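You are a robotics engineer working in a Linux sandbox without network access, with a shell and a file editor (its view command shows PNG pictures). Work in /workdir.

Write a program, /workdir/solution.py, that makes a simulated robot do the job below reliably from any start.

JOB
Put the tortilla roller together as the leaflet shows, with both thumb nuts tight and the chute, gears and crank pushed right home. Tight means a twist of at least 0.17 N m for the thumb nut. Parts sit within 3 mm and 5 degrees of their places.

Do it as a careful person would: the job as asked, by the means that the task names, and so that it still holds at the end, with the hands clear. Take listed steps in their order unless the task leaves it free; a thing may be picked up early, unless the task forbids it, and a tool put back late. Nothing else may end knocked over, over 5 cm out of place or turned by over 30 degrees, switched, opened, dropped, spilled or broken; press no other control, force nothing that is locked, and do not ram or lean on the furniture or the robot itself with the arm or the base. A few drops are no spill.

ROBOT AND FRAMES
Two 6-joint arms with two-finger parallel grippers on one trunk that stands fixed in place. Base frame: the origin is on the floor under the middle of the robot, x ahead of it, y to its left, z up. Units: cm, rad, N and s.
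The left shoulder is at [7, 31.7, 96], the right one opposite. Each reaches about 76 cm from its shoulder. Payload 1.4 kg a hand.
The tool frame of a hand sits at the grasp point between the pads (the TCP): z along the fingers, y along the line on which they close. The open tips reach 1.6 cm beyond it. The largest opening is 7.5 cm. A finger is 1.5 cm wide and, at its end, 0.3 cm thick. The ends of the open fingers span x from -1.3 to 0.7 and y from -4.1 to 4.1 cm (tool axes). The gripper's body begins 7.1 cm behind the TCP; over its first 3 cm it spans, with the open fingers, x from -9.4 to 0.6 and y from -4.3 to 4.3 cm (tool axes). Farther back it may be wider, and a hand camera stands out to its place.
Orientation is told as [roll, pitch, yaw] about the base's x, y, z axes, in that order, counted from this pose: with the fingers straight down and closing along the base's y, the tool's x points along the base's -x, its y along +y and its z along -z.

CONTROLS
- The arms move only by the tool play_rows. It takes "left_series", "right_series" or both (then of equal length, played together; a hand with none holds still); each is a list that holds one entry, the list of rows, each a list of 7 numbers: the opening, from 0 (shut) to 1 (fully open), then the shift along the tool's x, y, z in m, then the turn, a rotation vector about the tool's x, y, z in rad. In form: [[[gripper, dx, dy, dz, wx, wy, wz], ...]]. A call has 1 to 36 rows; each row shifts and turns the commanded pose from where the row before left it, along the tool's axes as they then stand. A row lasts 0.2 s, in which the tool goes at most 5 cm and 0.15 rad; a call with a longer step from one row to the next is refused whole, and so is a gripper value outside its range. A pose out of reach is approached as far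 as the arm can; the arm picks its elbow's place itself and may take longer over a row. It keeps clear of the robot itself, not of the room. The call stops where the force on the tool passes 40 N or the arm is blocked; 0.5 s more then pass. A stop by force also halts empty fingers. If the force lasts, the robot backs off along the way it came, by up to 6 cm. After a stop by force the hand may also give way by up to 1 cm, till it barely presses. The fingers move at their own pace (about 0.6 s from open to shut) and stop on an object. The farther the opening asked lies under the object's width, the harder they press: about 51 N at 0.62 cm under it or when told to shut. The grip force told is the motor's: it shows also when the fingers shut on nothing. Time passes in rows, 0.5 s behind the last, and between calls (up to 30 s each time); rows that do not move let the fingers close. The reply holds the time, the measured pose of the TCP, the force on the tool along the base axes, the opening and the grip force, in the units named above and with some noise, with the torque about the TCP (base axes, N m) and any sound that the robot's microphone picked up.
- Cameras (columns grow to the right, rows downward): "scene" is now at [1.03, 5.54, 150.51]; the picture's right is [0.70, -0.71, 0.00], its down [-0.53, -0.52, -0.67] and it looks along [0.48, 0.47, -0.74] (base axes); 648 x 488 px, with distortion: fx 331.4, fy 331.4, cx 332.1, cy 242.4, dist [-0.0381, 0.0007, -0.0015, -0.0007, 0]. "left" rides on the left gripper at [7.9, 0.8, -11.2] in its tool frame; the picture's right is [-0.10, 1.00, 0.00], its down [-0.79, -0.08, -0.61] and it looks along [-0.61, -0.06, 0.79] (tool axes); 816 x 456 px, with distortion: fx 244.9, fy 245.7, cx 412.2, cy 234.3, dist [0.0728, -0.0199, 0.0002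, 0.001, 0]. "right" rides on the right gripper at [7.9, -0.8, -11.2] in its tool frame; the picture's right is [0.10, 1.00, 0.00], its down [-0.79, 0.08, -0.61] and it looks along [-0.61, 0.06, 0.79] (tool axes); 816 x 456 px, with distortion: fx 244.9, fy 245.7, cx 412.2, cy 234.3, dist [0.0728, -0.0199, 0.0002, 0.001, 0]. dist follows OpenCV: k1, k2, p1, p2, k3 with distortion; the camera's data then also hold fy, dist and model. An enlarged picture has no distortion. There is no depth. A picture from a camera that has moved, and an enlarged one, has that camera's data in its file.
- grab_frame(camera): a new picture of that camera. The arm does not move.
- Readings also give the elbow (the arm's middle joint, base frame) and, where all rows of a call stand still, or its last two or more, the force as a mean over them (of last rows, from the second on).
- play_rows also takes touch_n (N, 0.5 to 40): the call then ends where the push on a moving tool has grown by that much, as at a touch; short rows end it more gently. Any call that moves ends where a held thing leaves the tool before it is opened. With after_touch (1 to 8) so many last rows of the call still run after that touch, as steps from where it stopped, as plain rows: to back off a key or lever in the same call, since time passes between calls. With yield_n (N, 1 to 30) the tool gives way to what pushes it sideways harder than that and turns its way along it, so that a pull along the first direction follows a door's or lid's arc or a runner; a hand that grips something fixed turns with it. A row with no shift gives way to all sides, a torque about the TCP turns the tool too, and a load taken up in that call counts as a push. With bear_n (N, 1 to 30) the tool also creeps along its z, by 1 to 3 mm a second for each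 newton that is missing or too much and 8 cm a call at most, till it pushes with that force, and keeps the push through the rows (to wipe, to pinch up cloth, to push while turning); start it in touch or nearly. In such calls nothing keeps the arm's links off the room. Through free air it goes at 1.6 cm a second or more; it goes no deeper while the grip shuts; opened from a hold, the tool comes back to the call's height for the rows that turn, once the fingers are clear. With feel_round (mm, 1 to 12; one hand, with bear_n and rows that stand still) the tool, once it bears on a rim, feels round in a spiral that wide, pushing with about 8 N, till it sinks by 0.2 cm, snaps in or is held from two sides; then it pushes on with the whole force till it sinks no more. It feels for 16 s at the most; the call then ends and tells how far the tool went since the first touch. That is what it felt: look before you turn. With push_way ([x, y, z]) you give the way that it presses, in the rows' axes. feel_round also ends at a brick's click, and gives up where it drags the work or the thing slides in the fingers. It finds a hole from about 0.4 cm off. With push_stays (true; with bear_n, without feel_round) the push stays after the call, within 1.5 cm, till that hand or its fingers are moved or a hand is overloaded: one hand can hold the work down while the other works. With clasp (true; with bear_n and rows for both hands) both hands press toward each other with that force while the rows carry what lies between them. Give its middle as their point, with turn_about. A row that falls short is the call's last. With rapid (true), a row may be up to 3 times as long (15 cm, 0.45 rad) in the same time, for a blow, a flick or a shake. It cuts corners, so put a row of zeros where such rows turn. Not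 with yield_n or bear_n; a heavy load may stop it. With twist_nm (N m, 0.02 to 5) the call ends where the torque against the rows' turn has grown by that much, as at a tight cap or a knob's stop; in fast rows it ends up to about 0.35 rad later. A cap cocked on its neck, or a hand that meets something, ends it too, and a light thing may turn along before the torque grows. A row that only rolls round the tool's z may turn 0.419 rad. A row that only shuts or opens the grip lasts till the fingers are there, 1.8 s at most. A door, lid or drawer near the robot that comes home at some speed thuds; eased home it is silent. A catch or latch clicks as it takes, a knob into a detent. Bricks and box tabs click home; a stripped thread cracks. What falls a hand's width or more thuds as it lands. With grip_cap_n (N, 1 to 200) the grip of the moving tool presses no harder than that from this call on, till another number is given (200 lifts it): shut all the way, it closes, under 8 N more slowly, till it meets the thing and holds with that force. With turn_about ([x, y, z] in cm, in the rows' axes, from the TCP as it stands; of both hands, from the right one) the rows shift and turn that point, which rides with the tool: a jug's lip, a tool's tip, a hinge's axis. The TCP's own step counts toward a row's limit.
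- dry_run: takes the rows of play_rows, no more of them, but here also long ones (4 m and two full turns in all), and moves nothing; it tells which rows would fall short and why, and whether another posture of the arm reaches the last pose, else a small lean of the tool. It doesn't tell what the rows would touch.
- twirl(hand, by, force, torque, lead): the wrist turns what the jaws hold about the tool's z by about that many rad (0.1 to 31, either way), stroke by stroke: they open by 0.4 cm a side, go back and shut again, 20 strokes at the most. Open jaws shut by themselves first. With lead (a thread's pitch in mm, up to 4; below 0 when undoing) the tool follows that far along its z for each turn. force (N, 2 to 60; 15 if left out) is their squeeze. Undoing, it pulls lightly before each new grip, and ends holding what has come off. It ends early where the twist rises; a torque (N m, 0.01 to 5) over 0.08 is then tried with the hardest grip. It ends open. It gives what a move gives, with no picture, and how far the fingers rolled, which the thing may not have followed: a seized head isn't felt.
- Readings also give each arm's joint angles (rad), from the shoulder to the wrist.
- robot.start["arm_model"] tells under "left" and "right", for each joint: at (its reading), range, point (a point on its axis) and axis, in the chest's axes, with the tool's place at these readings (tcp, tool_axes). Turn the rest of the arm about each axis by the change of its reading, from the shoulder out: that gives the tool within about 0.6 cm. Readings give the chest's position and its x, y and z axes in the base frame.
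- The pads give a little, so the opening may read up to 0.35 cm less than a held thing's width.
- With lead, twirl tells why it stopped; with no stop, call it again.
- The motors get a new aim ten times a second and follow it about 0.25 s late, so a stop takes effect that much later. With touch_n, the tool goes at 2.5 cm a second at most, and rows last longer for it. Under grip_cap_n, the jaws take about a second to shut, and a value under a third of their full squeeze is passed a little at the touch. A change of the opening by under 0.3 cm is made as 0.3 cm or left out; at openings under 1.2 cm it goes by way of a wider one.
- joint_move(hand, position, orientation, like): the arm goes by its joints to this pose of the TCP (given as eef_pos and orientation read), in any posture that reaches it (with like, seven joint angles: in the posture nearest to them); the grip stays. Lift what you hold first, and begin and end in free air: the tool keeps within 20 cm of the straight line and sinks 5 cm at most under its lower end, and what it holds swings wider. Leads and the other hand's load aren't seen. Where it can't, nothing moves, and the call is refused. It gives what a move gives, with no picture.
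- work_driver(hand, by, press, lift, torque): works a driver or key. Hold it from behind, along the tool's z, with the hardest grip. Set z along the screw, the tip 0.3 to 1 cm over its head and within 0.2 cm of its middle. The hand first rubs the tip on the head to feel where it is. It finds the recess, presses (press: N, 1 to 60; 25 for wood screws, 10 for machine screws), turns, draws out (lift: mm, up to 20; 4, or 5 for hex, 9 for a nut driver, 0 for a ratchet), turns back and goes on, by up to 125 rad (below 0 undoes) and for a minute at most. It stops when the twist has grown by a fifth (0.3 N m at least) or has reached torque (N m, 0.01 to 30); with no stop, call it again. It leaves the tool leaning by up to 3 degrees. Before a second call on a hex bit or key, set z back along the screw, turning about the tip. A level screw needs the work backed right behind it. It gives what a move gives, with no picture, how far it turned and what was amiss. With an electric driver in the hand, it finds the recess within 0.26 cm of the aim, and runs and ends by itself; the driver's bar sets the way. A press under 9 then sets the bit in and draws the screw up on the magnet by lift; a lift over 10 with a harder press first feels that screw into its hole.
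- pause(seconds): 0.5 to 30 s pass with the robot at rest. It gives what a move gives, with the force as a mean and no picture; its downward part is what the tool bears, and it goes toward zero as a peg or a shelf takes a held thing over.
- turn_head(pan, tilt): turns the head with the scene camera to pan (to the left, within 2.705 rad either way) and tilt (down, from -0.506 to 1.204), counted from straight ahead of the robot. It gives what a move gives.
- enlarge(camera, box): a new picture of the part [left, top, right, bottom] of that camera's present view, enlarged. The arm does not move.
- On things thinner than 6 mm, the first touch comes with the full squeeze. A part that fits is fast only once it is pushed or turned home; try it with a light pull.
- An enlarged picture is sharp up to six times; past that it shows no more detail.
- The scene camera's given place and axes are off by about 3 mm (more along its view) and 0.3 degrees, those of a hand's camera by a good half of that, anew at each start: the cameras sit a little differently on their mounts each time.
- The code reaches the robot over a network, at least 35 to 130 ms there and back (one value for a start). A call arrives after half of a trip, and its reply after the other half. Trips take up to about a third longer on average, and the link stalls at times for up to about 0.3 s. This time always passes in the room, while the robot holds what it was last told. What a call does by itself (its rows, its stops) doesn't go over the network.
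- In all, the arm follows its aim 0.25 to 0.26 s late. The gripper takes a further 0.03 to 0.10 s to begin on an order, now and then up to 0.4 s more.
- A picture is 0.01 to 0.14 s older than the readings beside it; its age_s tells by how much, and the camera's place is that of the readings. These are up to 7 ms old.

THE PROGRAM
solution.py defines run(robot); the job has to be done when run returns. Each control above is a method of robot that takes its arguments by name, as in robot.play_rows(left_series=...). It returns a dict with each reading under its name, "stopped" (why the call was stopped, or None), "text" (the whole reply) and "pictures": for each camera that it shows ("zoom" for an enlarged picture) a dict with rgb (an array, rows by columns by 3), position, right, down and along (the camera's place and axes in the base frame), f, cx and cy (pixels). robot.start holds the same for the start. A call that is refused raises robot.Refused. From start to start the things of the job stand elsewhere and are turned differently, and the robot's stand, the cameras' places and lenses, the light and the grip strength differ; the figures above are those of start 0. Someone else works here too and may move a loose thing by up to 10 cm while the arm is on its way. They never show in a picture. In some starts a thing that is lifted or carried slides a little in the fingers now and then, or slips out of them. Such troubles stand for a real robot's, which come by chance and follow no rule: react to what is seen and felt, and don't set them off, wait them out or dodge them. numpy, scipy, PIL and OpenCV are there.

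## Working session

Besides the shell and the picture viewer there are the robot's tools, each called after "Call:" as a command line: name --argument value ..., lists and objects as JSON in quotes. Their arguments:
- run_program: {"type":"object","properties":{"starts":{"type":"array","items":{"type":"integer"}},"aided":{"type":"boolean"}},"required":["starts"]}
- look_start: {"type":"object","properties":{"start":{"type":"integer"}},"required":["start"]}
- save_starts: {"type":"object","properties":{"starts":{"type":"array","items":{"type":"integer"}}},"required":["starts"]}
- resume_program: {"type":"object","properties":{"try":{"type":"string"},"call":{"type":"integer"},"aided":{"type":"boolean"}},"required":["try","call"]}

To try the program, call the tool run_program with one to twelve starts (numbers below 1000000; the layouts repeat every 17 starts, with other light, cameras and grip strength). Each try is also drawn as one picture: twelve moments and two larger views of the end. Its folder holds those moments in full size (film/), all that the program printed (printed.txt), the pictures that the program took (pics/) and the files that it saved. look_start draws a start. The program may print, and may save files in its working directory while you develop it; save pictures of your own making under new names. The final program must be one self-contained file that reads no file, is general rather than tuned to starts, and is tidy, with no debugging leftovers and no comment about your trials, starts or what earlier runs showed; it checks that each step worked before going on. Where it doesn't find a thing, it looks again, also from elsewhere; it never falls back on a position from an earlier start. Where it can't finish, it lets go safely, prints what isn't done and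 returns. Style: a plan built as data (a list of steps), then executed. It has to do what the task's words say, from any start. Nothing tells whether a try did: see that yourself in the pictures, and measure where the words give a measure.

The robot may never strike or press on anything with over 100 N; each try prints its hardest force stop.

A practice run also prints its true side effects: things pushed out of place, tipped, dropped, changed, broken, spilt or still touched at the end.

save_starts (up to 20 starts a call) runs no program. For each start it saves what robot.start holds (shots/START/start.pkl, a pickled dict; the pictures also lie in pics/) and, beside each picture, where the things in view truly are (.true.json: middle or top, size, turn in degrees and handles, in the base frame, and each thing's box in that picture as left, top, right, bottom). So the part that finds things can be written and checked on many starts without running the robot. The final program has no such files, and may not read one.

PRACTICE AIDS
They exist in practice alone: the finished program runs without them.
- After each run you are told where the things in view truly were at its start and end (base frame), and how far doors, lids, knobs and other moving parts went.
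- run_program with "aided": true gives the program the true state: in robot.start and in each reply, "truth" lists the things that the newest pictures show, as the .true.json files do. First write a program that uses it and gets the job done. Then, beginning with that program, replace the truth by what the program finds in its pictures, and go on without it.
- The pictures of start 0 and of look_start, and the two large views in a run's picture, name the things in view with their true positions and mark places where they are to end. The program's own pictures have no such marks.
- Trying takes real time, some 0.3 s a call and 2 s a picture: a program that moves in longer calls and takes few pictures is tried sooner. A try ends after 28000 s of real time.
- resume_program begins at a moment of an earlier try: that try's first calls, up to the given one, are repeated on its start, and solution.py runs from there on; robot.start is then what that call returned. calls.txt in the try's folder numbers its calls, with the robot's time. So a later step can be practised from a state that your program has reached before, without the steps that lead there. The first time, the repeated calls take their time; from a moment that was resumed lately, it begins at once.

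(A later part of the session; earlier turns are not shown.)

View /workdir/pics/v.png

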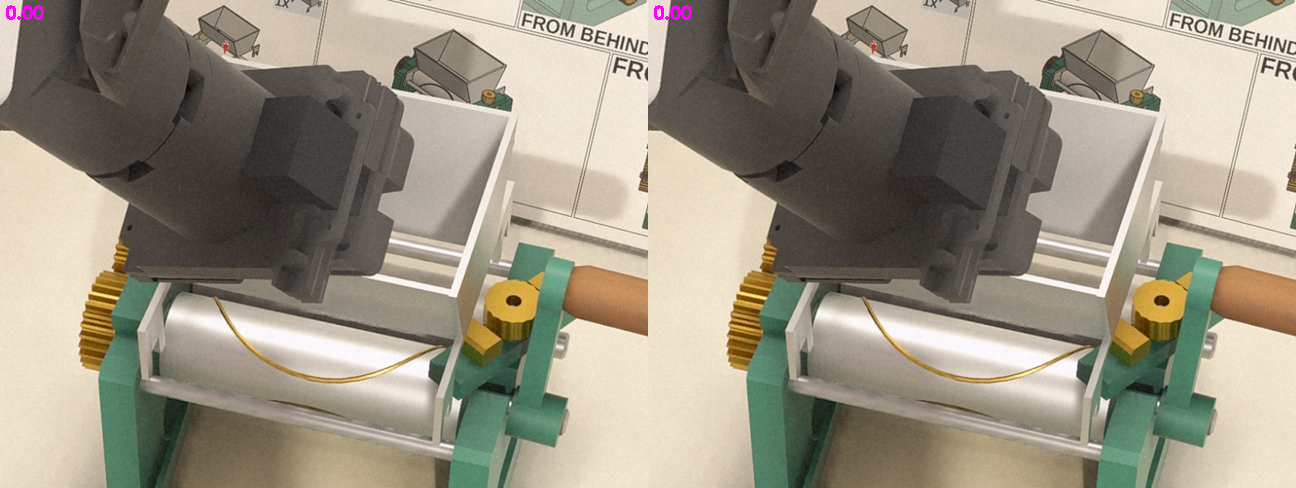

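```bash
cd /workdir; cat build.sh mk.sh; wc -l src/*.py; grep -n "MOST_SETBACKS" src/*.py; cat src/z_main.py
```

```text
#!/bin/bash
cd /workdir; cat src/[a-z]_*.py > solution.py; python -c "import ast;ast.parse(open('solution.py').read())" && wc solution.py
#!/bin/bash
# make a stub solution.py that runs dev/$1.py
cat > /workdir/solution.py <<F
import sys
sys.dont_write_bytecode=True
sys.path.insert(0,'/workdir/dev')
from $1 import run
F
    87 src/a_geometry.py
   174 src/b_shape.py
   217 src/c_models.py
   238 src/d_vision.py
   302 src/e_arm.py
   145 src/f_room.py
   247 src/g_plan.py
   416 src/i_hands.py
   290 src/j_find.py
   457 src/k_steps.py
   103 src/z_main.py
  2676 total
src/z_main.py:49:MOST_SETBACKS = 6
src/z_main.py:91:            if setbacks[step.title] > MOST_SETBACKS:


# ---------------------------------------------------------------- the plan
# A slot gives a part's place in the machine's axes, the way out of it, how far out the part may sit once it is
# let go, the ways in, how to seat the part, the roller whose square end it goes on, and how far aside it may sit.

Slot = collections.namedtuple('Slot', 'name kind place out loose entries seat shaft aside', defaults=[None, np.inf])
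Step = collections.namedtuple('Step', 'title action slot', defaults=[None])

BASE = Slot('base', CHUTE, (0, -1.1, BASE_TOP), -Y, 6.6, chute_entries, seat_chute)
REAR = Slot('rear', PLAIN, (0, AXLE_Y, AXLE_HEIGHT), Z, 0.4, roller_entries, seat_roller)
FRONT = Slot('front', FORMING, (0, -AXLE_Y, AXLE_HEIGHT), Z, 0.4, roller_entries, seat_roller)
LEFT_WALL = Slot('left wall', BAR, (-STUD_X, 0, 10.2), Z, 0.4, bar_entries, seat_firmly)
RIGHT_WALL = Slot('right wall', BAR, (STUD_X, 0, 10.2), Z, 0.4, bar_entries, seat_firmly)
LEFT_STUD = Slot('left stud', NUT, (-STUD_X, 0, 12.2), Z, 1.1, nut_entries, seat_nut)
RIGHT_STUD = Slot('right stud', NUT, (STUD_X, 0, 12.2), Z, 1.1, nut_entries, seat_nut)
REAR_SQUARE = Slot('rear square', GEAR, (-9.45, AXLE_Y, AXLE_HEIGHT), -X, 1.7, gear_entries, seat_firmly, REAR)
FRONT_SQUARE = Slot('front square', GEAR, (-9.45, -AXLE_Y, AXLE_HEIGHT), -X, 1.7, gear_entries, seat_firmly, FRONT)
RIGHT_SQUARE = Slot('right square', CRANK, (8.62, -AXLE_Y, AXLE_HEIGHT), X, 1.9, crank_entries, seat_firmly, FRONT)
RODS = Slot('rods', HOPPER, (0, 0, 9.2), Z, 0.3, hopper_entries, seat_firmly, aside=0.21)

PLAN = [
    Step('find the frame', locate_frame),
    Step('find the parts', survey),
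    Step('learn where the hands truly are', calibrate_arms),
    Step('find what the head could not see', search_from_hands),
    Step('clear the way for the chute', clear_the_way),
    Step('set the chute on the base', put_in, BASE),
    Step('push the chute home', push_home, BASE),
    Step('lay the plain roller in the rear slots', put_in, REAR),
    Step('lay the forming roller in the front slots', put_in, FRONT),
    Step('put a bearing bar on the left wall', put_in, LEFT_WALL),
    Step('put a bearing bar on the right wall', put_in, RIGHT_WALL),
    Step('start a thumb nut on the left stud', put_in, LEFT_STUD),
    Step('tighten the left thumb nut', tighten, LEFT_STUD),
    Step('start a thumb nut on the right stud', put_in, RIGHT_STUD),
    Step('tighten the right thumb nut', tighten, RIGHT_STUD),
    Step('put a gear on the plain roller', put_in, REAR_SQUARE),
    Step('push the rear gear home', push_home, REAR_SQUARE),
    Step('put a gear on the forming roller', put_in, FRONT_SQUARE),
    Step('push the front gear home', push_home, FRONT_SQUARE),
    Step('put the crank on the forming roller', put_in, RIGHT_SQUARE),
    Step('push the crank home', push_home, RIGHT_SQUARE),
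    Step('see that the rear gear is still home', keep_home, REAR_SQUARE),
    Step('see that the front gear is still home', keep_home, FRONT_SQUARE),
    Step('see that the crank is still home', keep_home, RIGHT_SQUARE),
    Step('set the hopper on the rods', put_in, RODS),
]
MOST_SETBACKS = 6


def free_the_hands(room):
    """Sets down whatever is still held, at a free place or else right under the hand, and parks the arms."""
    carry = room.carry
    if carry and carry.arm.opening > 0.1:
        with contextlib.suppress(Trouble):
            put_down(carry, Planner(room, carry.part).entry(carry, rest_first=True))
    if room.carry and carry.arm.opening > 0.1:
        carry.lead(shift(z=TABLE - moved(carry.pose, carry.part.kind.skin)[:, 2].min()) @ carry.pose)
    if room.carry:
        carry.abandon()
    park(room)


def is_done(room, step):
    return step.title in room.done and (step.slot is None or room.part_in(step.slot) is not None)


def attempt(room, step, after_setback):
    if after_setback and room.hands:
        free_the_hands(room)
        survey(room)
    if step.slot is None:
        step.action(room)
    else:
        room.done -= {other.title for other in PLAN[PLAN.index(step):] if other.slot is step.slot}
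        step.action(room, step.slot)
    room.done.add(step.title)


def work(room, refused):
    setbacks, failed = collections.Counter(), False
    while step := next((step for step in PLAN if not is_done(room, step)), None):
        try:
            attempt(room, step, failed)
            failed = False
        except (Trouble, refused, ValueError) as trouble:
            print(f'Setback at "{step.title}": {trouble}.')
            setbacks[step.title] += 1
            failed = True
            if setbacks[step.title] > MOST_SETBACKS:
                return


def run(robot):
    room = Room(Link(robot))
    work(room, robot.Refused)
    try:
        free_the_hands(room)
    except (Trouble, robot.Refused) as trouble:
        print(f'The hands are not clear: {trouble}.')
    undone = [step.title for step in PLAN if not is_done(room, step)]
    print('Not done: ' + '; '.join(undone) + '.' if undone else 'The tortilla roller is put together.')
```

```bash
cd /workdir; cat src/i_hands.py
```

```text
# ---------------------------------------------------------------- handling parts

FRAME_BOX = corners((-9, -8, 3), (9, 8, 14))
FIT_FLOOR = np.diag(np.array([0.012] * 3 + [0.0006] * 3) ** 2)
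LEANS = [np.eye(4)] + [turn(M[:3, 0], lean) for M in spins(Z, 8) for lean in (0.25, 0.55)]
SIGHTING_STARTS = [(None, 0), (6, 0), *((20, start) for start in np.random.default_rng(0).normal(size=(6, 6)) * 0.8)]
# Where to offer a part, time after time: along the line in which its place is least sure, across that, and how twisted.
OFFERS = [(0, 0, 0), (0.16, 0, 0), (-0.16, 0, 0), (0.08, 0.14, 0.08), (0.08, -0.14, -0.08), (0.3, 0, 0), (0, 0, -0.08), (0, 0, 0.08),
          (-0.08, 0.14, 0), (-0.08, -0.14, 0), (0.24, 0.14, 0), (0.24, -0.14, 0), (-0.3, 0, 0)]


def travel(room, arm, end, pace=3.5):
    """Takes the arm round everything to these joint angles, with the part that it holds."""
    carry = room.carry if room.carry and room.carry.arm is arm else None
    load = carry and moved(carry.held, carry.part.kind.skin)
    way = route(arm, arm.angles, end, max(arm.opening, arm.asked), room.obstacles(arm, [carry and carry.part]), load)
    if way is None:
        raise Trouble(f'the {arm.name} arm finds no free way')
    stopped = arm.follow(way, pace)
    if stopped:
        raise Trouble(f'the {arm.name} arm was stopped: {stopped}')


def park(room, but=None):
    for arm in room.arms:
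        if arm is not but and norm(arm.angles - arm.home) > 0.1:
            travel(room, arm, arm.home)


def go_to(room, arm, tool):
    park(room, arm)
    travel(room, arm, angles_for(arm.side, tool))


def fit_frame(room, view, doubt, pivot):
    fits = []
    for reach, start in SIGHTING_STARTS:
        fits.append(Fit(FRAME, room.frame, [view], doubt, reach, pivot, 1200, start))
        fit = max(fits, key=lambda fit: fit.match + fit.weakest - 0.008 * fit.state @ fit.state)
        if len(fits) > 1 and (fit.weakest > 0.5 or fit.count < 120):
            break
    return fit


def sight(room, arm, points=None, without=(), more=()):
    """Looks at the frame, and so learns where the hand truly is. Returns the view, or None if the frame isn't made out."""
    view, pivot = arm.look(moved(room.frame, FRAME_BOX) if points is None else points), moved(room.frame, (0, 0, 8))
    view.blocked_by += room.sights(without) + list(more)
    fit = fit_frame(room, view, 1.5 * arm.doubt(pivot), pivot)
    if fit.match < 0.5 or fit.count < 120 or (fit.weakest < 0.42 and norm(fit.state) > 2.5):
        return None
    arm.learn(room.frame @ inverse(fit.pose) @ arm.pose, fit.spread + FIT_FLOOR, pivot)
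    view.pose, view.blocked_by = arm.pose @ arm.mount, [(hand_shape(arm.opening), arm.pose)]
    return view


def close_up(room, arm, points, without):
    view = arm.look(points)
    view.blocked_by += room.sights([room.board, *without]) + [(FRAME, room.frame)]
    return view


def tools_at(point, azimuths, leans, rolls, contact):
    """Tool poses that put the contact (tool axes) on the point, leaning from straight down toward each azimuth."""
    turns = np.array([(azimuth, -lean, roll) for azimuth in azimuths for lean in leans for roll in rolls])
    tools = np.tile(np.eye(4), (len(turns), 1, 1))
    tools[:, :3, :3] = Rotation.from_euler('ZYZ', turns).as_matrix() @ DOWNWARD
    tools[:, :3, 3] = point - tools[:, :3, :3] @ contact
    return tools


def effort(arm, angles):
    return np.linalg.norm((angles - arm.angles) * JOINT_LEVERS, axis=1) / 60 + 0.1 / arm.slack(angles)


def balance_colours(room, camera):
    """Frees the head's or a hand's pictures of their colour cast, by the look of the table."""
    spots, camera.gains = moved(room.frame, TABLE_SPOTS[TABLE_SPOTS[:, 1] < 10]), 1
    camera.gains = camera.look(spots).gains_for(spots, TABLE_COLOUR)


def calibrate(room, arm):
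    """Shows the frame to the hand's camera in a few unlike postures; tells whether it was made out in enough of them."""
    arm.check_mount()
    tried, seen = [], 0
    for _ in range(8):
        options = viewpoints(room, arm, moved(room.frame, (0, 0, 7)), (28, 34) if seen else (32, 40), 4 if seen else 6)[0]
        if not len(options) or seen == 4:
            break
        price = effort(arm, options)
        for angles in tried:
            price += 4 * np.exp(-np.linalg.norm((options - angles) * [2, 2, 2, 1.5, 1.5, 0.8], axis=1))
        travel(room, arm, options[np.argmin(price)])
        if not seen:
            balance_colours(room, arm)
        tried.append(arm.angles)
        seen += sight(room, arm) is not None
    return seen >= 3


def calibrate_arms(room):
    for arm in room.arms:
        park(room, arm)
        if arm not in room.hands and calibrate(room, arm):
            room.hands.append(arm)
    if not room.hands:
        raise Trouble('neither hand makes out the frame')


def look_from(room, target, price_of, distances=(18, 22), arms=None):
    """Takes a hand's camera to where it sees the target freely, from a direction with a low price. Returns the arm."""
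    obstacles, offers = room.obstacles(None), []
    for arm in arms or room.hands:
        angles, eyes = viewpoints(room, arm, target, distances, 2.5)
        if len(angles):
            ways = (eyes - target) / np.linalg.norm(eyes - target, axis=1, keepdims=True)
            gaps = obstacles.distance(target + ways[:, None] * np.arange(3, 16.0)[:, None], 1.0).min(1)
            prices = effort(arm, angles) + price_of(ways) + 5 * (1 - np.maximum(gaps, 0))
            offers.append((prices.min(), arm, angles[prices.argmin()]))
    if not offers:
        raise Trouble('no hand can look there')
    _, arm, angles = min(offers, key=lambda offer: offer[0])
    park(room, arm)
    arm.asked = WIDEST
    travel(room, arm, angles)
    return arm


def best_of(fits):
    return max(fits, key=lambda fit: fit.match)


def phases(kind):
    """The turns from which to fit a part with teeth or ridges."""
    pitch = {GEAR: TOOTH, NUT: RIDGE}.get(kind)
    return [turn(kind.axle, share * pitch) for share in (0, -1 / 3, 1 / 3)] if pitch else [np.eye(4)]


def fit_lying(kind, pose, view, shifts, yaw, most=700, tilt=0.005):
    """Fits a part that lies on something. A gear is fitted by its patch of colour first, then by its teeth."""
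    def doubt(shifts, yaw):
        free = leeway(shifts, (tilt, tilt, yaw))
        return free if kind.axle is None else np.column_stack([free, np.append(np.zeros(3), pose[:3, :3] @ kind.axle * 0.05)])

    if kind is GEAR and shifts[0] > 0.2:
        patches = view.stencil('gold', 0.7 * view.focal[0] / moved(inverse(view.pose), pose[:3, 3])[2])
        pose = Fit(GEAR_BLANK, pose, [patches], leeway(shifts, (tilt, tilt, yaw)), most=280).pose
        shifts, yaw = np.minimum(shifts, 0.15), min(yaw, 0.05)
    return best_of(Fit(kind.shape, pose @ phase, [view], doubt(shifts, yaw), most=most) for phase in phases(kind))


def end_match(kind, pose, view):
    """How well the two tips of a roller show where they would be with it lying this way round."""
    lengthwise, scores = unit(np.subtract(*view.project(moved(pose, (X, -X))))), []
    for spin in np.arange(12) * np.pi / 24:
        outline = Outline(kind.shape, pose @ turn(X, spin), view, 2500)
        x = outline.points[:, 0]
        tips = ((x < kind.shape.low[0] + 0.15) | (x > kind.shape.high[0] - 0.15)) & (np.abs(outline.across @ lengthwise) > 0.6)
        scores.append(outline.support()[tips].sum() / (tips.sum() + 3) if tips.any() else 0)
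    return np.mean(np.sort(scores)[-4:])


def right_way_round(kind, pose, view, trust=1.0):
    """The roller's pose, turned end for end if its tips speak against it; the more it is trusted, the plainer they must."""
    other = turn(Z, np.pi, pose[:3, 3]) @ pose
    return other if end_match(kind, other, view) > (1 + 2 * trust) * end_match(kind, pose, view) + 0.15 * trust else pose


def fit_tumbled(room, kind, spot, view):
    """Fits a part that may lie any way up within a few centimetres of this spot, also leaning on something."""
    scale, found = view.focal[0] / moved(inverse(view.pose), spot)[2], []
    shape, edges = (GEAR_BLANK, view.stencil('gold', 0.7 * scale)) if kind is GEAR else (kind.shape, view)
    offsets = np.stack(np.meshgrid(*[np.arange(-2.2 * scale, 2.2 * scale, 8)] * 2), -1).reshape(-1, 1, 2)
    for pose in (lean @ pose for pose in lying(kind, kind.rests) for lean in LEANS):
        pose = set_down(room, view, kind, shift(*spot - moved(pose, kind.middle)) @ pose)
        outline, centre = Outline(shape, pose, edges.unbounded(), 120), moved(pose, kind.middle)
        scores = outline.agreement(outline.pixels + offsets, 8) + np.zeros(len(offsets))
        there = view.on_plane(view.project(centre) + offsets[scores.argmax(), 0], centre[2])
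        found.append((scores.max(), set_down(room, view, kind, shift(*there - centre) @ pose)))
    fits = [fit_lying(kind, pose, view, (0.3, 0.3, 0.4), 0.08, 280, 0.08) for _, pose in sorted(found, key=lambda entry: -entry[0])[:70]]
    return max(fits, key=lambda fit: (fit.match + fit.weakest) * min(fit.count, 120))


def refit(room, arm, part, shifts=(0.5, 0.5, 0.35), yaw=0.06):
    """Looks at a lying part from the hand and corrects its pose. Returns the view."""
    kind, view = part.kind, close_up(room, arm, part.corners(1.0 + shifts[0]), [part])
    fit = fit_lying(kind, part.pose, view, shifts, yaw)
    if fit.match < 0.65 or fit.weakest < 0.45:
        around = (fit_lying(kind, shift(*M[:3, 0]) @ part.pose, view, (0.5, 0.5, 0.2), 0.08) for M in spins(Z, 6))
        wider = best_of([fit_lying(kind, part.pose, view, (1.2, 1.2, 0.3), 0.15), *around])
        fit = wider if wider.match > fit.match + 0.05 else fit
    if fit.match < (0.7 if shifts[0] > 0.2 else 0.5) and kind in room.toppled and not part.perched:
        other = fit_tumbled(room, kind, part.centre, view)
        fit = other if other.match > max(0.62, fit.match + 0.07) and other.weakest > 0.45 else fit
    if fit.match < 0.6:
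        leaning = best_of(fit_lying(kind, turn(M[:3, 0], 0.17, part.centre) @ part.pose, view, (0.6, 0.6, 0.3), 0.08, tilt=0.06) for M in spins(Z, 8))
        fit = leaning if leaning.match > max(0.55, fit.match + 0.12) else fit
    if fit.match < 0.5 or fit.weakest < 0.3 or fit.count < 60:
        part.perched, part.lost = False, True
        room.toppled.add(kind)
        room.missed_at[kind].append(part.centre)
        raise Trouble(f'the {kind.name} is not where it was')
    part.pose = fit.pose
    return view


class Carry:
    """A part in a hand; `held` is its pose in the tool's axes."""

    def __init__(self, room, part, hold):
        self.room, self.part, self.arm, self.width = room, part, hold.arm, hold.width
        self.held, self.match = inverse(hold.grip), 0.7

    @property
    def pose(self):
        return self.arm.pose @ self.held

    def tool_for(self, pose):
        return pose @ inverse(self.held)

    def gripping(self):
        return max(self.width - 0.6, 0.1) < self.arm.opening < self.width + 0.5

    def block(self, view):
        view.blocked_by = view.blocked_by[:1] + self.room.sights([self.part, self.room.board]) + [(FRAME, self.room.frame)]
        return view

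    def made_out(self):
        """Looks closely at how the part lies in the hand, and tells whether it is found there, or else is out of sight."""
        self.part.pose = self.pose
        view = self.block(self.arm.look(self.part.corners(1.0)))
        kind, tool, best = self.part.kind, self.arm.pose, None
        pinched, swings = moved(tool, (0, 0, 1)), [(3, k * 0.15) for k in range(-7, 8) if k and kind is CRANK]
        for scale, swing in ((1, 0), (3, 0), (8, 0), *swings):
            doubt = leeway(np.array([0.15, 0.04, 0.15]) * scale, np.array([0.015, 0.04, 0.015]) * scale, tool)
            fit = Fit(kind.shape, turn(self.pose[:3, 0], swing, pinched) @ self.pose, [view], doubt, pivot=pinched)
            if best is None or fit.match + fit.weakest > best.match + best.weakest + 0.08:
                best = fit
            if best.match > self.match - 0.07 and best.weakest > 0.45:
                break
            if best.count < 40:
                return True
        if best.match < 0.45 or best.weakest < 0.25:
            return False
        self.held, self.part.pose, self.match = inverse(tool) @ best.pose, best.pose, best.match
        return True

    def inspect(self):
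        if not (self.gripping() and self.made_out()):
            raise Trouble(f'the {self.part.kind.name} has slipped')

    def has_slid(self, view):
        """Whether a wider view shows the part elsewhere in the hand than it was."""
        tool = self.arm.pose
        doubt = np.hstack([leeway((0.1, 0.1, 0.01), 0, view.pose)[:, :3], leeway(0, (0.01, 0.03, 0.01), tool)[:, 3:]])
        fit = Fit(self.part.kind.shape, self.pose, [self.block(view)], doubt)
        change = doubt @ fit.state
        return fit.match < self.match - 0.1 or norm(change[:3]) > 0.06 or norm(change[3:]) * self.part.kind.size > 0.15

    def bring(self, pose):
        travel(self.room, self.arm, angles_for(self.arm.side, self.tool_for(pose)), 2.5)

    def watch(self):
        """Looks at the part with the scene camera, and so learns where the hand is."""
        view = self.room.scene(self.part.corners(1.0), [self.part])
        view.blocked_by.append((FRAME, self.room.frame))
        pivot = self.part.centre
        fit = Fit(self.part.kind.shape, self.pose, [view], 2 * self.arm.doubt(pivot), pivot=pivot)
        if fit.match < 0.55 or fit.count < 120:
            return False
        self.arm.learn(self.tool_for(fit.pose), fit.spread + 9 * FIT_FLOOR, pivot)
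        return True

    def measure(self):
        """Finds the part's pose from what the cameras see of it and of the frame."""
        self.part.pose = self.pose
        points = np.vstack([self.part.corners(0.5), moved(self.room.frame, FRAME_BOX)])
        view = sight(self.room, self.arm, points, [self.part], [(self.part.kind.shape, self.pose)])
        if view is None or not self.gripping() or self.has_slid(view):
            self.inspect()
        known = (self.part.kind.size > 12 and self.watch()) or view is not None
        self.part.pose = self.pose
        return known

    def align(self, pose, within):
        """Brings the part exactly to a pose that it is near, unless it has turned far in the hand. Tells whether it did."""
        for _ in range(3):
            known = self.measure()
            miss = gap(self.pose, pose)
            if norm(miss[3:]) > 0.2:
                return False
            if known and norm(miss[:3]) < within and norm(miss[3:]) * max(self.part.kind.size, 6) < 3 * within:
                break
            self.arm.glide(self.tool_for(pose))
        return True

    def offer(self, near, inside, unsure=None):
        """Offers the part to its opening, each time a little elsewhere, till it has gone in. Tells whether it has."""
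        way = unit((inside - near)[:3, 3])
        sideways = unit(np.cross(way, (self.arm.pose @ self.arm.mount - self.pose)[:3, 3] if unsure is None else unsure))
        across = np.array([np.cross(sideways, way), sideways])
        for *offset, twist in OFFERS:
            aside = nudge(np.append(offset @ across, way * twist * (self.part.kind in (GEAR, CRANK))), near[:3, 3])
            self.arm.play([self.tool_for(shift(*-way * back) @ aside @ near) for back in (0.5, 0.5, 0.25, 0.05)])
            self.measure()
            self.arm.play([self.tool_for(aside @ between(near, inside, share)) for share in (0, 0.05, 0.15, 0.3, 0.5, 0.75, 1)])
            self.measure()
            miss = gap(inside, self.pose)
            if miss[:3] @ way > -0.33 and norm(across @ miss[:3]) < 0.5 and norm(across @ miss[3:]) < 0.12:
                return True
            self.arm.glide(shift(*-way * (0.4 + norm((inside - near)[:3, 3]))) @ self.arm.pose)
        return False

    def lead(self, pose, touch=10):
        """Takes the part slowly to the pose, unless it meets something."""
        self.arm.glide(self.tool_for(pose), 0.4, touch_n=touch)

    def short_of(self, pose, way):
        return float((pose[:3, 3] - self.pose[:3, 3]) @ way)

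    def draw_back(self, poses):
        """Takes the part out the way it came. Tells whether it comes."""
        return not any(self.arm.glide(self.tool_for(pose), 0.6, touch_n=28) for pose in poses[1::-1])

    def let_go(self):
        """Opens the hand and draws it back. Tells whether it comes free."""
        start, self.part.pose, self.room.carry = self.arm.pose, self.pose, None
        self.arm.grip(self.width + self.part.kind.release)
        stopped = self.arm.glide(self.arm.pose @ shift(z=-3), 0.6)
        return not stopped or norm(gap(start, self.arm.pose)[:3]) > 1

    def take_again(self):
        self.arm.grip(0)
        self.room.carry = self

    def abandon(self):
        """Lets go without knowing how the part comes to rest."""
        self.let_go()
        self.part.lost = True
        self.room.toppled.add(self.part.kind)


def hover(room, planner):
    """Takes a hand over the lying part and makes sure of its place. Returns the hold to take."""
    part = planner.part
    for tries in range(4):
        hold, believed = part.pose is not None and planner.hold(room.hands), part.pose
        if not hold:
            break
        arm, tool = hold.arm, believed @ hold.same @ hold.grip @ shift(*HOVER * hold.side)
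        wide = min(hold.width + 3, WIDEST)
        arm.asked = wide if clearance(arm, angles_for(arm.side, tool), wide, room.obstacles(None)) > 0.7 else hold.width + REACH_IN
        go_to(room, arm, tool)
        if norm(part.centre - room.frame[:3, 3]) < 22:
            sight(room, arm)
        view = refit(room, arm, part)
        if not tries and room.ground(part.centre) > TABLE and norm(gap(believed, part.pose)[:2]) > 1.6:
            survey(room)
            continue
        if part.kind in ROLLERS:
            part.pose = right_way_round(part.kind, part.pose, view)
        hold = planner.hold([arm], arm.pose)
        if hold is not None and norm(gap(tool, part.pose @ hold.same @ hold.grip @ shift(*HOVER * hold.side)) * [1, 1, 1, 5, 5, 5]) < 2.5:
            return hold
    raise Trouble(f'no hand can take the {part.kind.name}')


def pinch(room, part, hold):
    """Goes down from where the hand hovers, and shuts it on the part."""
    arm, grip = hold.arm, hold.same @ hold.grip
    arm.asked = hold.width + REACH_IN
    arm.glide(part.pose @ grip @ shift(*2 * hold.side))
    refit(room, arm, part, (0.15, 0.15, 0.15), 0.02)
    tool = part.pose @ grip
    room.poor_holds.append(tool)
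    touched = arm.play([tool @ shift(*far * hold.side) for far in (1.8, 1.6, 1.2, 0.7, 0.25, 0)], touch_n=20)
    if arm.home_in(tool, 0.12, 1) or touched and norm(gap(arm.pose, tool)[:3]) > 0.3:
        arm.glide(tool @ shift(*HOVER * hold.side))
        raise Trouble(f'the hand met something on its way to the {part.kind.name}')
    arm.grip(0)
    room.carry = Carry(room, part, hold)


def lift(carry):
    """Lifts the part a little, and puts it back if it doesn't lie in the hand as it should."""
    arm, part, start = carry.arm, carry.part, carry.arm.pose
    arm.glide(shift(z=3.5 if part.perched else 1.5) @ start, 0.5)
    if not (carry.gripping() and carry.made_out()):
        if arm.opening > 0.1:
            arm.glide(start, 0.5, touch_n=15)
        carry.abandon()
        raise Trouble(f'the {part.kind.name} is not held well')
    part.perched = False
    carry.room.missed_at[part.kind].clear()
    carry.room.poor_holds.pop()


def drag(carry, poses):
    """Draws the part through these poses, if the fingers have got hold of it, and leaves it there."""
    tools = [carry.tool_for(pose) for pose in poses]
    if carry.arm.opening > 0.1:
        carry.arm.play([step for a, b in zip([carry.arm.pose, *tools], tools) for step in carry.arm.line(a, b, 0.7)])
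    carry.abandon()


def put_down(carry, entry):
    """Sets the part on the table. Tells whether it is sure to lie as planned."""
    pose, planned = entry.poses[-1], carry.tool_for(entry.poses[-1])
    carry.bring(entry.poses[0])
    sure = carry.made_out() and np.allclose(entry.rest, pose) and norm(gap(planned, carry.tool_for(pose))[3:]) < 0.12
    carry.arm.glide(carry.tool_for(pose) if sure else planned, 0.4, touch_n=12)
    carry.let_go() if sure else carry.abandon()
    carry.part.pose = entry.rest
    return sure
```

```bash
cd /workdir; cat src/k_steps.py
```

```text
# ---------------------------------------------------------------- the ways in: poses to pass, and how to seat the part

def chute_entries(goal):
    return [Entry([goal @ shift(0, y, z) for y, z in ((-13.9, 1.7), (-13.4, 1.7), (-12.4, 1.7), (-5.4, 1.5), (-5.4, 0))])]


def roller_entries(goal):
    return [Entry([shift(z=z) @ goal for z in (4.35, *np.linspace(2.65, drop, 5))], drop) for drop in np.arange(6) * 0.3]


def bar_entries(goal):
    return [Entry([shift(z=z) @ goal for z in (3.5, 2.5, 1.6, 0)])]


def nut_entries(goal):
    return [Entry([shift(z=z) @ goal for z in (2.5, 1.5, 0.65)])]


def gear_entries(goal):
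    return [Entry([goal @ shift(-out) for out in (3.4, 2.3, 1.4, short)], cost) for short, cost in ((0, 0), (0.45, 1.5), (0.85, 2.5), (1.1, 4))]


def crank_entries(goal):
    """The crank may go on its square any way round but with its arm toward the plain roller's end, which stands out."""
    backward = np.cross(Z, goal[:3, 0])
    return [Entry([pose @ shift(out) for out in (3.8, 2.6, 1.7, short)], 2 * short + 1 - pose[2, 2])
            for short in (0, 0.5, 1.0) for pose in goal @ np.array(spins(X, 4)) if -pose[:3, 2] @ backward < 0.9]


def hopper_entries(goal):
    return [Entry([shift(z=z) @ goal for z in (4.5, 2.4, 1.5, 0)])]


def seat_chute(carry, poses, way):
    if not carry.offer(poses[1], poses[2], carry.room.frame[:3, 0]):
        return False
    for pose in poses[3:]:
        carry.lead(pose, 12)
    carry.measure()
    return carry.short_of(poses[-1], way) < 1 and carry.short_of(poses[-1], -Z) < 0.6


def seat_roller(carry, poses, way):
    carry.arm.home_in(carry.tool_for(poses[1]), 0.1, pace=0.5)
    for _ in range(2):
        carry.lead(poses[-1])
        carry.measure()
        ends = moved(carry.pose, (WALL_X * X, -WALL_X * X))[:, 2]
        if ends.max() < min(poses[-1][2, 3] + 0.6, TABLE + WALL_TOP + 0.1):
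            return True
    return False


def seat_firmly(carry, poses, way):
    """Offers the part to its opening and feeds it on along the way, with a wiggle where it catches."""
    if not carry.offer(poses[1], poses[2]):
        return False
    for wiggle in (0, 0.06, -0.06):
        end = shift(*way * 0.1) @ turn(way, wiggle, poses[-1][:3, 3]) @ poses[-1]
        carry.lead(end, 9)
        carry.measure()
        if carry.short_of(poses[-1], way) < 0.3:
            return True
    return carry.short_of(poses[-1], way) < 0.55


def seat_nut(carry, poses, way):
    """Sets the nut on the tip of its stud and gives it a first turn, pressing lightly."""
    arm = carry.arm
    if not carry.offer(poses[1], poses[2]):
        return False
    start = [turn(Z, -0.1 * k, carry.pose[:3, 3]) @ shift(z=-0.03 * min(k, 4)) @ arm.pose for k in range(1, 9)]
    angles = angles_for(arm.side, np.array(start))
    gaps = clearance(arm, angles, arm.opening, carry.room.obstacles(arm, [carry.part]))
    free = (arm.slack(angles) > 0.08) & (angles[:, 2] > STRETCHED) & (gaps > 0.05)
    if free[0]:
        arm.play(start[:np.cumprod(free).sum()])
        carry.measure()
    return norm(gap(poses[2], carry.pose)[:3]) < 0.65


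# ---------------------------------------------------------------- the steps

def home_of(room, slot, pose=None):
    """The slot's place, turned as the given pose is about the axis that the part may turn on."""
    home = room.frame @ shift(*slot.place)
    if pose is None:
        return home
    if slot.kind.axle is None and slot.shaft is None:
        return min(home @ slot.kind.alike, key=lambda M: norm(gap(M, pose)[3:]))
    axle = Z if slot.kind is NUT else X
    if (home[:3, :3] @ axle) @ (pose[:3, :3] @ axle) < 0 and slot.kind is GEAR:
        home = home @ turn(Z, np.pi)
    return home @ turn(axle, turn_of(inverse(home) @ pose) @ axle)


def view_from_head(room, part):
    park(room)
    view = register(room, 0.2, part.corners(1.0))
    if view is None:
        raise Trouble('the frame is not made out')
    view.blocked_by = room.sights([part]) + [(FRAME, room.frame)]
    return view


def view_from_hand(room, part):
    outward = unit(part.centre - moved(room.frame, (0, 5, 4)))
    arm = look_from(room, part.centre, lambda ways: -3 * ways @ outward, (22, 27))
    sight(room, arm)
    return close_up(room, arm, part.corners(1.5), [part])


def fit_in_slot(room, slot, view):
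    part, out = room.part_in(slot), room.frame[:3, :3] @ slot.out
    home, spin = home_of(room, slot, part.pose), 0.08 if part.kind is CRANK else 0.03 if slot.shaft else 0.006
    doubt = leeway(0.05 + 0.15 * np.abs(slot.out) + 0.08 * X, (spin, 0.006, 0.006), room.frame)

    def best(poses):
        fits = [Fit(part.kind.shape, pose, [view], doubt, pivot=pose[:3, 3], most=500) for pose in poses]
        return max(fits, key=lambda fit: fit.match - 0.012 * norm(fit.state))

    turns = {CRANK: np.arange(-15, 17) * 0.2, GEAR: np.arange(-1, 2) * TOOTH / 3}.get(part.kind, [0])
    believed = shift(*out * ((part.pose - home)[:3, 3] @ out)) @ home
    home = home_of(room, slot, best([believed @ turn(X, angle) for angle in turns]).pose)
    return best([shift(*out * far) @ home for far in np.arange(0, slot.loose + 1, 0.45)])


def gauge(room, slot):
    """How far from home the part in this slot sits, as the scene camera sees it, or else a hand's."""
    part, out = room.part_in(slot), room.frame[:3, :3] @ slot.out
    for view_of in (view_from_head, view_from_hand):
        view = view_of(room, part)
        fit = fit_in_slot(room, slot, view)
        pose = right_way_round(part.kind, fit.pose, view) if part.kind in ROLLERS else fit.pose
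        miss = moved(inverse(home_of(room, slot)), pose[:3, 3])
        far = float(miss @ slot.out)
        if pose is not fit.pose or (fit.match > 0.6 and abs(miss[0]) > slot.aside):
            break
        if fit.match > 0.45 and far < slot.loose:
            part.pose = shift(*out * far * (far > 0.3)) @ home_of(room, slot, pose)
            return far
    part.slot, part.pose, part.perched, part.lost = None, pose, fit.match > 0.55, fit.match <= 0.55
    room.toppled.add(part.kind)
    raise Trouble(f'the {part.kind.name} is not in its place')


CORNER_UP = 52 * DEG


def read_square(room, slot, misses):
    """Looks closely at the square end of the roller that takes this slot's part. Returns how far it is turned."""
    axle, side = home_of(room, slot.shaft), np.sign(slot.place[0])
    wanted = room.frame[:3, :3] @ unit((side * (0.85, 0.5, 0.7)[misses % 3], -0.35, (0.45, 0.75, 0.6)[misses % 3]))
    target = moved(axle, side * 9.8 * X)
    arm = look_from(room, target, lambda ways: -5 * ways @ wanted)
    sight(room, arm)
    view = close_up(room, arm, target + corners((-2, -2, -1), (2, 2, 1)), [room.part_in(slot.shaft)])
    stub = axle if side < 0 else axle @ shift(RIGHT_END - LEFT_END) @ turn(Z, np.pi)
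    doubt = leeway((0.15, 0.06, 0.06), (0.12, 0.004, 0.004), axle)
    fit = best_of(Fit(STUB, stub @ shift(out) @ turn(X, k * np.pi / 12), [view], doubt) for k in range(6) for out in (0, -0.2, 0.2))
    if fit.match < 0.5:
        raise Trouble('the end of the roller is not made out')
    across = fit.pose[:3, 1] @ axle[:3, :3]
    return np.arctan2(across[2], across[1])


def reach_for(room, part, stages, opening):
    """Of these rows of tool poses, which touch the part from the third on, takes the best up to its second pose.
    Returns the arm and that row's number."""
    around = room.obstacles(None, [other for other in room.parts if other is part or other.kind in ROLLERS])
    offers = []
    for arm in room.hands:
        angles, prices = strain(arm, stages)
        gaps = clearance(arm, angles[:, :2], opening, room.obstacles(None)), clearance(arm, angles[:, 2:], opening, around)
        prices = prices + squeeze(gaps[0].min(1)) + squeeze(gaps[1].min(1)) + 0.5 * np.abs(angles[:, 0, 0])
        offers.append((prices.min(), arm, prices.argmin()))
    price, arm, best = min(offers, key=lambda offer: offer[0])
    if not np.isfinite(price):
        raise Trouble(f'no hand can get at the {part.kind.name}')
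    arm.grip(opening)
    go_to(room, arm, stages[best, 0])
    sight(room, arm)
    arm.home_in(stages[best, 1])
    return arm, best


def turn_roller(room, slot, start, by):
    """Pinches the square at the roller's right end and turns it on by this angle, or back by the rest of a quarter turn."""
    pinches = [way[0] for way in all_round(grips((10.3, 0, 0), Y, -Z, 0.85, (0.45,), range(-60, 61, 15)), spins(X, 4))]
    tools = np.array([[home_of(room, slot) @ turn(X, start + share * angle) @ grip for share in (0, 0, 0, *eased(8), 1)]
                      for grip in pinches for angle in (by, by - np.pi / 2)])
    tools[:, [0, 1, -1]] = tools[:, [0, 1, -1]] @ np.array([shift(z=z) for z in (-3, -1.2, -3)])
    arm, best = reach_for(room, room.part_in(slot), tools, 2.2)
    arm.home_in(tools[best, 2])
    arm.grip(0)
    arm.play(tools[best, 3:-1])
    arm.grip(2.2)
    arm.glide(tools[best, -1], 0.6)


def square_for(room, slot, misses):
    """How far the square that takes this slot's part is turned. For the crank, it is first stood on a corner."""
    angle = read_square(room, slot, misses)
    for _ in range(2 * (slot.kind is CRANK)):
        if abs(wrap(angle - CORNER_UP, np.pi / 2)) > 18 * DEG:
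            turn_roller(room, slot.shaft, angle, (CORNER_UP - angle) % (np.pi / 2))
            angle = read_square(room, slot, misses)
    return angle


def read_hole(room, part):
    """Looks at the gear's face and finds how its square hole is turned."""
    for steep in (0.75, 0.55, 0.9):
        arm = look_from(room, part.centre, lambda ways: 5 * np.abs(np.abs(ways @ part.pose[:3, 0]) - steep))
        view = refit(room, arm, part)
        poses, scores = part.pose @ np.array(spins(X, 28)[:7]), []
        for pose in poses:
            outline = Outline(GEAR.shape, pose, view, 4000)
            hole = np.linalg.norm(outline.points[:, 1:], axis=1) < 0.8
            scores.append(outline.support()[hole].sum() / (hole.sum() + 3))
        if max(scores) > max(0.35, 1.15 * sorted(scores)[-2]):
            part.pose = poses[np.argmax(scores)]
            return
    raise Trouble('the hole of the gear is not made out')


def choose_part(room, slot):
    """The loose part of the slot's kind that is easiest to take."""
    def price(part):
        grip = min(pick_costs(room, arm, part, part.pose).min() for arm in room.hands)
        return min(grip, 20) + 0.05 * norm(part.centre - home_of(room, slot)[:3, 3])

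    parts = [part for part in room.parts if part.kind is slot.kind and part.slot is None and part.pose is not None]
    if not parts:
        room.wanted[slot.kind] += 1
        raise Trouble(f'no {slot.kind.name} is to be seen')
    room.wanted[slot.kind] = 0
    return min(parts, key=price)


def take(room, planner):
    """Lifts the planner's part and returns the carry; or drags it to where it is easier to take, and returns None."""
    hold = hover(room, planner)
    pinch(room, planner.part, hold)
    if hold.drag is None:
        lift(room.carry)
    else:
        drag(room.carry, hold.drag)
        survey(room)
    return room.carry


CHUTE_WAY = [box((-7.1, -14.5, 0), (7.1, -9.5, 9)), box((-7.1, -23, 2.4), (7.1, -9.5, 9))]
TURNING_PLACES = [[box((x - 8.2, -24.6, 0), (x + 8.2, -9.5, 9))] for x in (0, 2, -2, 4, -4)]


def parts_in(room, solids):
    loose = [part for part in room.parts if len(part.kind.grips) and part.kind is not CHUTE and part.pose is not None]
    return [part for part in loose if Obstacles(solids).distance(moved(part.pose, part.kind.skin), 1.0).min() < 0]


def set_aside(room, solids):
    """Takes the parts that lie in these solids elsewhere."""
    for _ in range(8):
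        for part in parts_in(room, solids)[:1]:
            planner = Planner(room, part, keep_free=solids)
            if take(room, planner) and not put_down(room.carry, planner.entry(room.carry, rest_first=True)):
                survey(room)
    if parts_in(room, solids):
        raise Trouble('something still lies in the way')


def clear_the_way(room):
    """Makes room for the chute to pass, and to be set down on its way if it has to be turned round."""
    way = placed(CHUTE_WAY, room.frame)
    set_aside(room, way)
    hold = Planner(room, choose_part(room, BASE), chute_entries(home_of(room, BASE))).hold(room.hands)
    if hold is None or hold.cost > 3 * DETOUR:
        set_aside(room, way + min((placed(place, room.frame) for place in TURNING_PLACES), key=lambda place: len(parts_in(room, place))))


def stays_in(carry, slot, poses):
    """Seats the part, or else draws it back. Tells whether it stays at the slot: seated, fallen out of the hand, or caught."""
    with contextlib.suppress(Trouble):
        if slot.seat(carry, poses, -carry.room.frame[:3, :3] @ slot.out):
            return True
    return carry.arm.opening < 0.1 or not carry.draw_back(poses)


def put_in(room, slot):
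    """Fetches a part and seats it in the slot, setting it down on the way where it needs another grip."""
    part, misses = choose_part(room, slot), 0
    for _ in range(10):
        if room.carry is None:
            goal = home_of(room, slot) @ turn(X, square_for(room, slot, misses) if slot.shaft else 0)
            if part.kind is GEAR:
                read_hole(room, part)
            planner, misses_here = Planner(room, part, slot.entries(goal)), 0
            if not take(room, planner):
                part = choose_part(room, slot)
                continue
        carry = room.carry
        entry = planner.entry(carry, rest_first=misses_here == 2)
        if entry.rest is not None:
            if not put_down(carry, entry):
                survey(room)
                part = choose_part(room, slot)
            continue
        carry.bring(entry.poses[0])
        if not carry.align(entry.poses[0], 0.25):
            continue
        if stays_in(carry, slot, entry.poses):
            if carry.let_go():
                part.slot = slot.name
                gauge(room, slot)
                return
            carry.take_again()
            carry.draw_back(entry.poses)
            carry.inspect()
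        misses, misses_here = misses + 1, misses_here + 1
    raise Trouble(f'the {part.kind.name} does not go in')


def reach_to_push(room, part, tools, opening, way, far):
    """Takes the fingertips just short of the part with the best of these tool poses. Returns the arm and that pose."""
    arm, best = reach_for(room, part, np.stack([shift(*way * share) @ tools for share in (-2, -0.7, far / 2, far)], 1), opening)
    return arm, tools[best]


def push_chute(room, part, way, far, firmness):
    """Pushes on the chute's slope with the shut fingertips, which slip on a little once it is home."""
    azimuths = heading(room.frame) + np.arange(60, 121, 15) * DEG
    spot, leans = moved(part.pose, (0, -5.8, 0.85)), np.arange(35, 66, 5) * DEG
    tools = np.concatenate([tools_at(spot, azimuths, leans, [roll * DEG], np.array([FINGER_EDGE, 0.27 * np.sign(roll), FINGER_END]))
                            for roll in range(-90, 91, 30)])
    arm, tool = reach_to_push(room, part, tools, 0, way, far + 1.3)
    arm.glide(shift(*way * 0.5) @ tool, 0.4)
    arm.glide(shift(*way * (far + 1.3) - Z * (0.15 + 0.04 * far)) @ tool, 0.4, touch_n=15 + 8 * firmness)
    arm.glide(shift(z=0.5) @ arm.pose @ shift(z=-3), 0.6)


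def push_hub(room, part, way, far, firmness):
    """Pushes a gear or the crank along its shaft with a fingertip on either side of the hole. The push is built up
    in steps, each of which leads the fingertips back to the middle."""
    face = part.pose[:3, 3] - way * (0.8 if part.kind is GEAR else 2.2)
    downs = [rotation(way * tilt * DEG) @ -Z for tilt in range(-70, 71, 5)]
    tools = np.array([rigid(np.array([way, np.cross(z, way), z]).T, face) @ turn(Y, lean * DEG) @ shift(-0.6, 0, -1.45)
                      for z in downs for lean in (15, 25, 35, 45)])
    arm, tool = reach_to_push(room, part, tools, 1.4, way, far)
    for _ in range(8):
        if arm.glide(shift(*way * (far + 1)) @ tool, 0.4) or -arm.force @ way > 14 + 5 * firmness:
            break
    arm.bear(way, 1, 4)
    arm.glide(shift(*-way * 2) @ arm.pose, 0.6)


def push_home(room, slot):
    """The rollers have some end play, so a part that doesn't yield to a firmer push may stand out a little more."""
    part, way = room.part_in(slot), -room.frame[:3, :3] @ slot.out
    for firmness in range(3):
        far = max((home_of(room, slot) - part.pose)[:3, 3] @ way, 0)
        (push_chute if part.kind is CHUTE else push_hub)(room, part, way, far, firmness)
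        part.pose = shift(*way * far) @ part.pose
        if gauge(room, slot) < 0.17 + 0.055 * firmness:
            return
    raise Trouble(f'the {part.kind.name} does not go home')


def keep_home(room, slot):
    if gauge(room, slot) > 0.13:
        push_home(room, slot)


NUT_OPENING, TIGHT = 3.4, 0.42


def best_stroke(room, nut):
    """The arm and the tool poses for the longest clockwise stroke round the nut's axis."""
    point, obstacles, offers = moved(nut.pose, (0, 0, 1.15)), room.obstacles(None, [nut]), []
    for arm, lean, roll in itertools.product(room.hands, np.arange(0, 56, 5) * DEG, (0, np.pi)):
        azimuths = np.arctan2(point[1] - 30 * arm.side, point[0] - 6) + np.arange(180, -180, -5) * DEG
        tools = tools_at(point, azimuths, [lean], [roll], np.array([-0.1, 0, 1.1]))
        angles = angles_for(arm.side, tools)
        free = (arm.slack(angles) > 0.08) & (angles[:, 2] > STRETCHED)
        if free.any():
            free[free] = clearance(arm, angles[free], NUT_OPENING, obstacles) > 0.15
            run_ = max(np.split(np.arange(len(free)), np.flatnonzero(~free)), key=len)[1:]
            offers.append((len(run_) - 6 * lean, arm, tools[run_]))
    worth, arm, tools = max(offers, key=lambda offer: offer[0], default=(0, None, None))
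    if worth < 4:
        raise Trouble('no hand can turn the nut')
    return arm, tools


def nut_height(room, arm, slot):
    nut, seat = room.part_in(slot), home_of(room, slot)
    doubt = leeway((0.05, 0.05, 0.2), (0.01, 0.01, 0.06))
    for _ in range(2):
        sight(room, arm)
        view = close_up(room, arm, nut.corners(1.0), [nut])
        fit = best_of(Fit(NUT.shape, nut.pose @ phase, [view], doubt) for phase in phases(NUT))
        if fit.match > 0.45:
            return np.clip(fit.pose[2, 3] - seat[2, 3], 0, 1)
        arm.glide(shift(z=2) @ arm.pose, 0.6)
    gauge(room, slot)
    raise Trouble('the nut is not made out on its stud')


def tighten(room, slot):
    """Runs the nut down stroke by stroke; where it resists, twists it on little by little and measures the torque."""
    nut, seat = room.part_in(slot), home_of(room, slot)
    arm, tools = best_stroke(room, nut)
    first, sweep = shift(z=seat[2, 3] - nut.pose[2, 3]) @ tools[0], (len(tools) - 1) * 5 * DEG
    high, resists, tight, gripped = nut.pose[2, 3] - seat[2, 3], False, False, False

    def tool_at(angle, above=0.0):
        return turn(Z, -angle, seat[:3, 3]) @ shift(z=high + above) @ first

    def twist():
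        return arm.told('wrist_torque')[2] + np.cross((arm.pose - seat)[:3, 3] / 100, arm.force)[2]

    def stroke(start, end, opening, pace, above=0.0, **options):
        angles = start + (end - start) * np.array([0, 0, *eased(int(abs(end - start) / pace) + 3)])
        return arm.play([tool_at(angle, above) for angle in angles], [opening] * len(angles), rapid=True, **options)

    arm.asked = NUT_OPENING
    go_to(room, arm, tool_at(0, 2.5))
    for count in range(int(12 * 2 * np.pi / sweep)):
        if count % 5 == 0 or not gripped:
            high = nut_height(room, arm, slot)
        arm.home_in(tool_at(0), 0.3)
        before = arm.pose
        if resists:
            arm.grip(0)
            for _ in range(min(int(sweep / 0.06), 9)):
                arm.play([turn(Z, -0.06, seat[:3, 3]) @ arm.pose])
                if tight := twist() > TIGHT:
                    break
            resists = twist() > TIGHT / 2
        else:
            resists = stroke(0, sweep, 0, 0.16 if high < 0.12 else 0.28, twist_nm=0.7 * TIGHT) or twist() > 0.7 * TIGHT
        gripped = abs(arm.opening - 2.25) < 0.4
        resists, tight = resists and gripped, tight and gripped
        if tight:
            break
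        turned = np.clip(wrap(-turn_of(arm.pose @ inverse(before))[2] - sweep / 2) + sweep / 2, 0, sweep)
        high = max(high - 0.1 * turned / (2 * np.pi), 0)
        nut.pose = shift(z=high) @ seat
        if not gripped:
            arm.glide(shift(z=2) @ arm.pose, 0.6)
        stroke(turned, 0, NUT_OPENING, 0.33, 0 if gripped else 2)
    arm.grip(NUT_OPENING)
    arm.glide(shift(z=2.5) @ arm.pose, 0.6)
    if gauge(room, slot) > 0.15 or not tight:
        raise Trouble('the nut is not tight')
```

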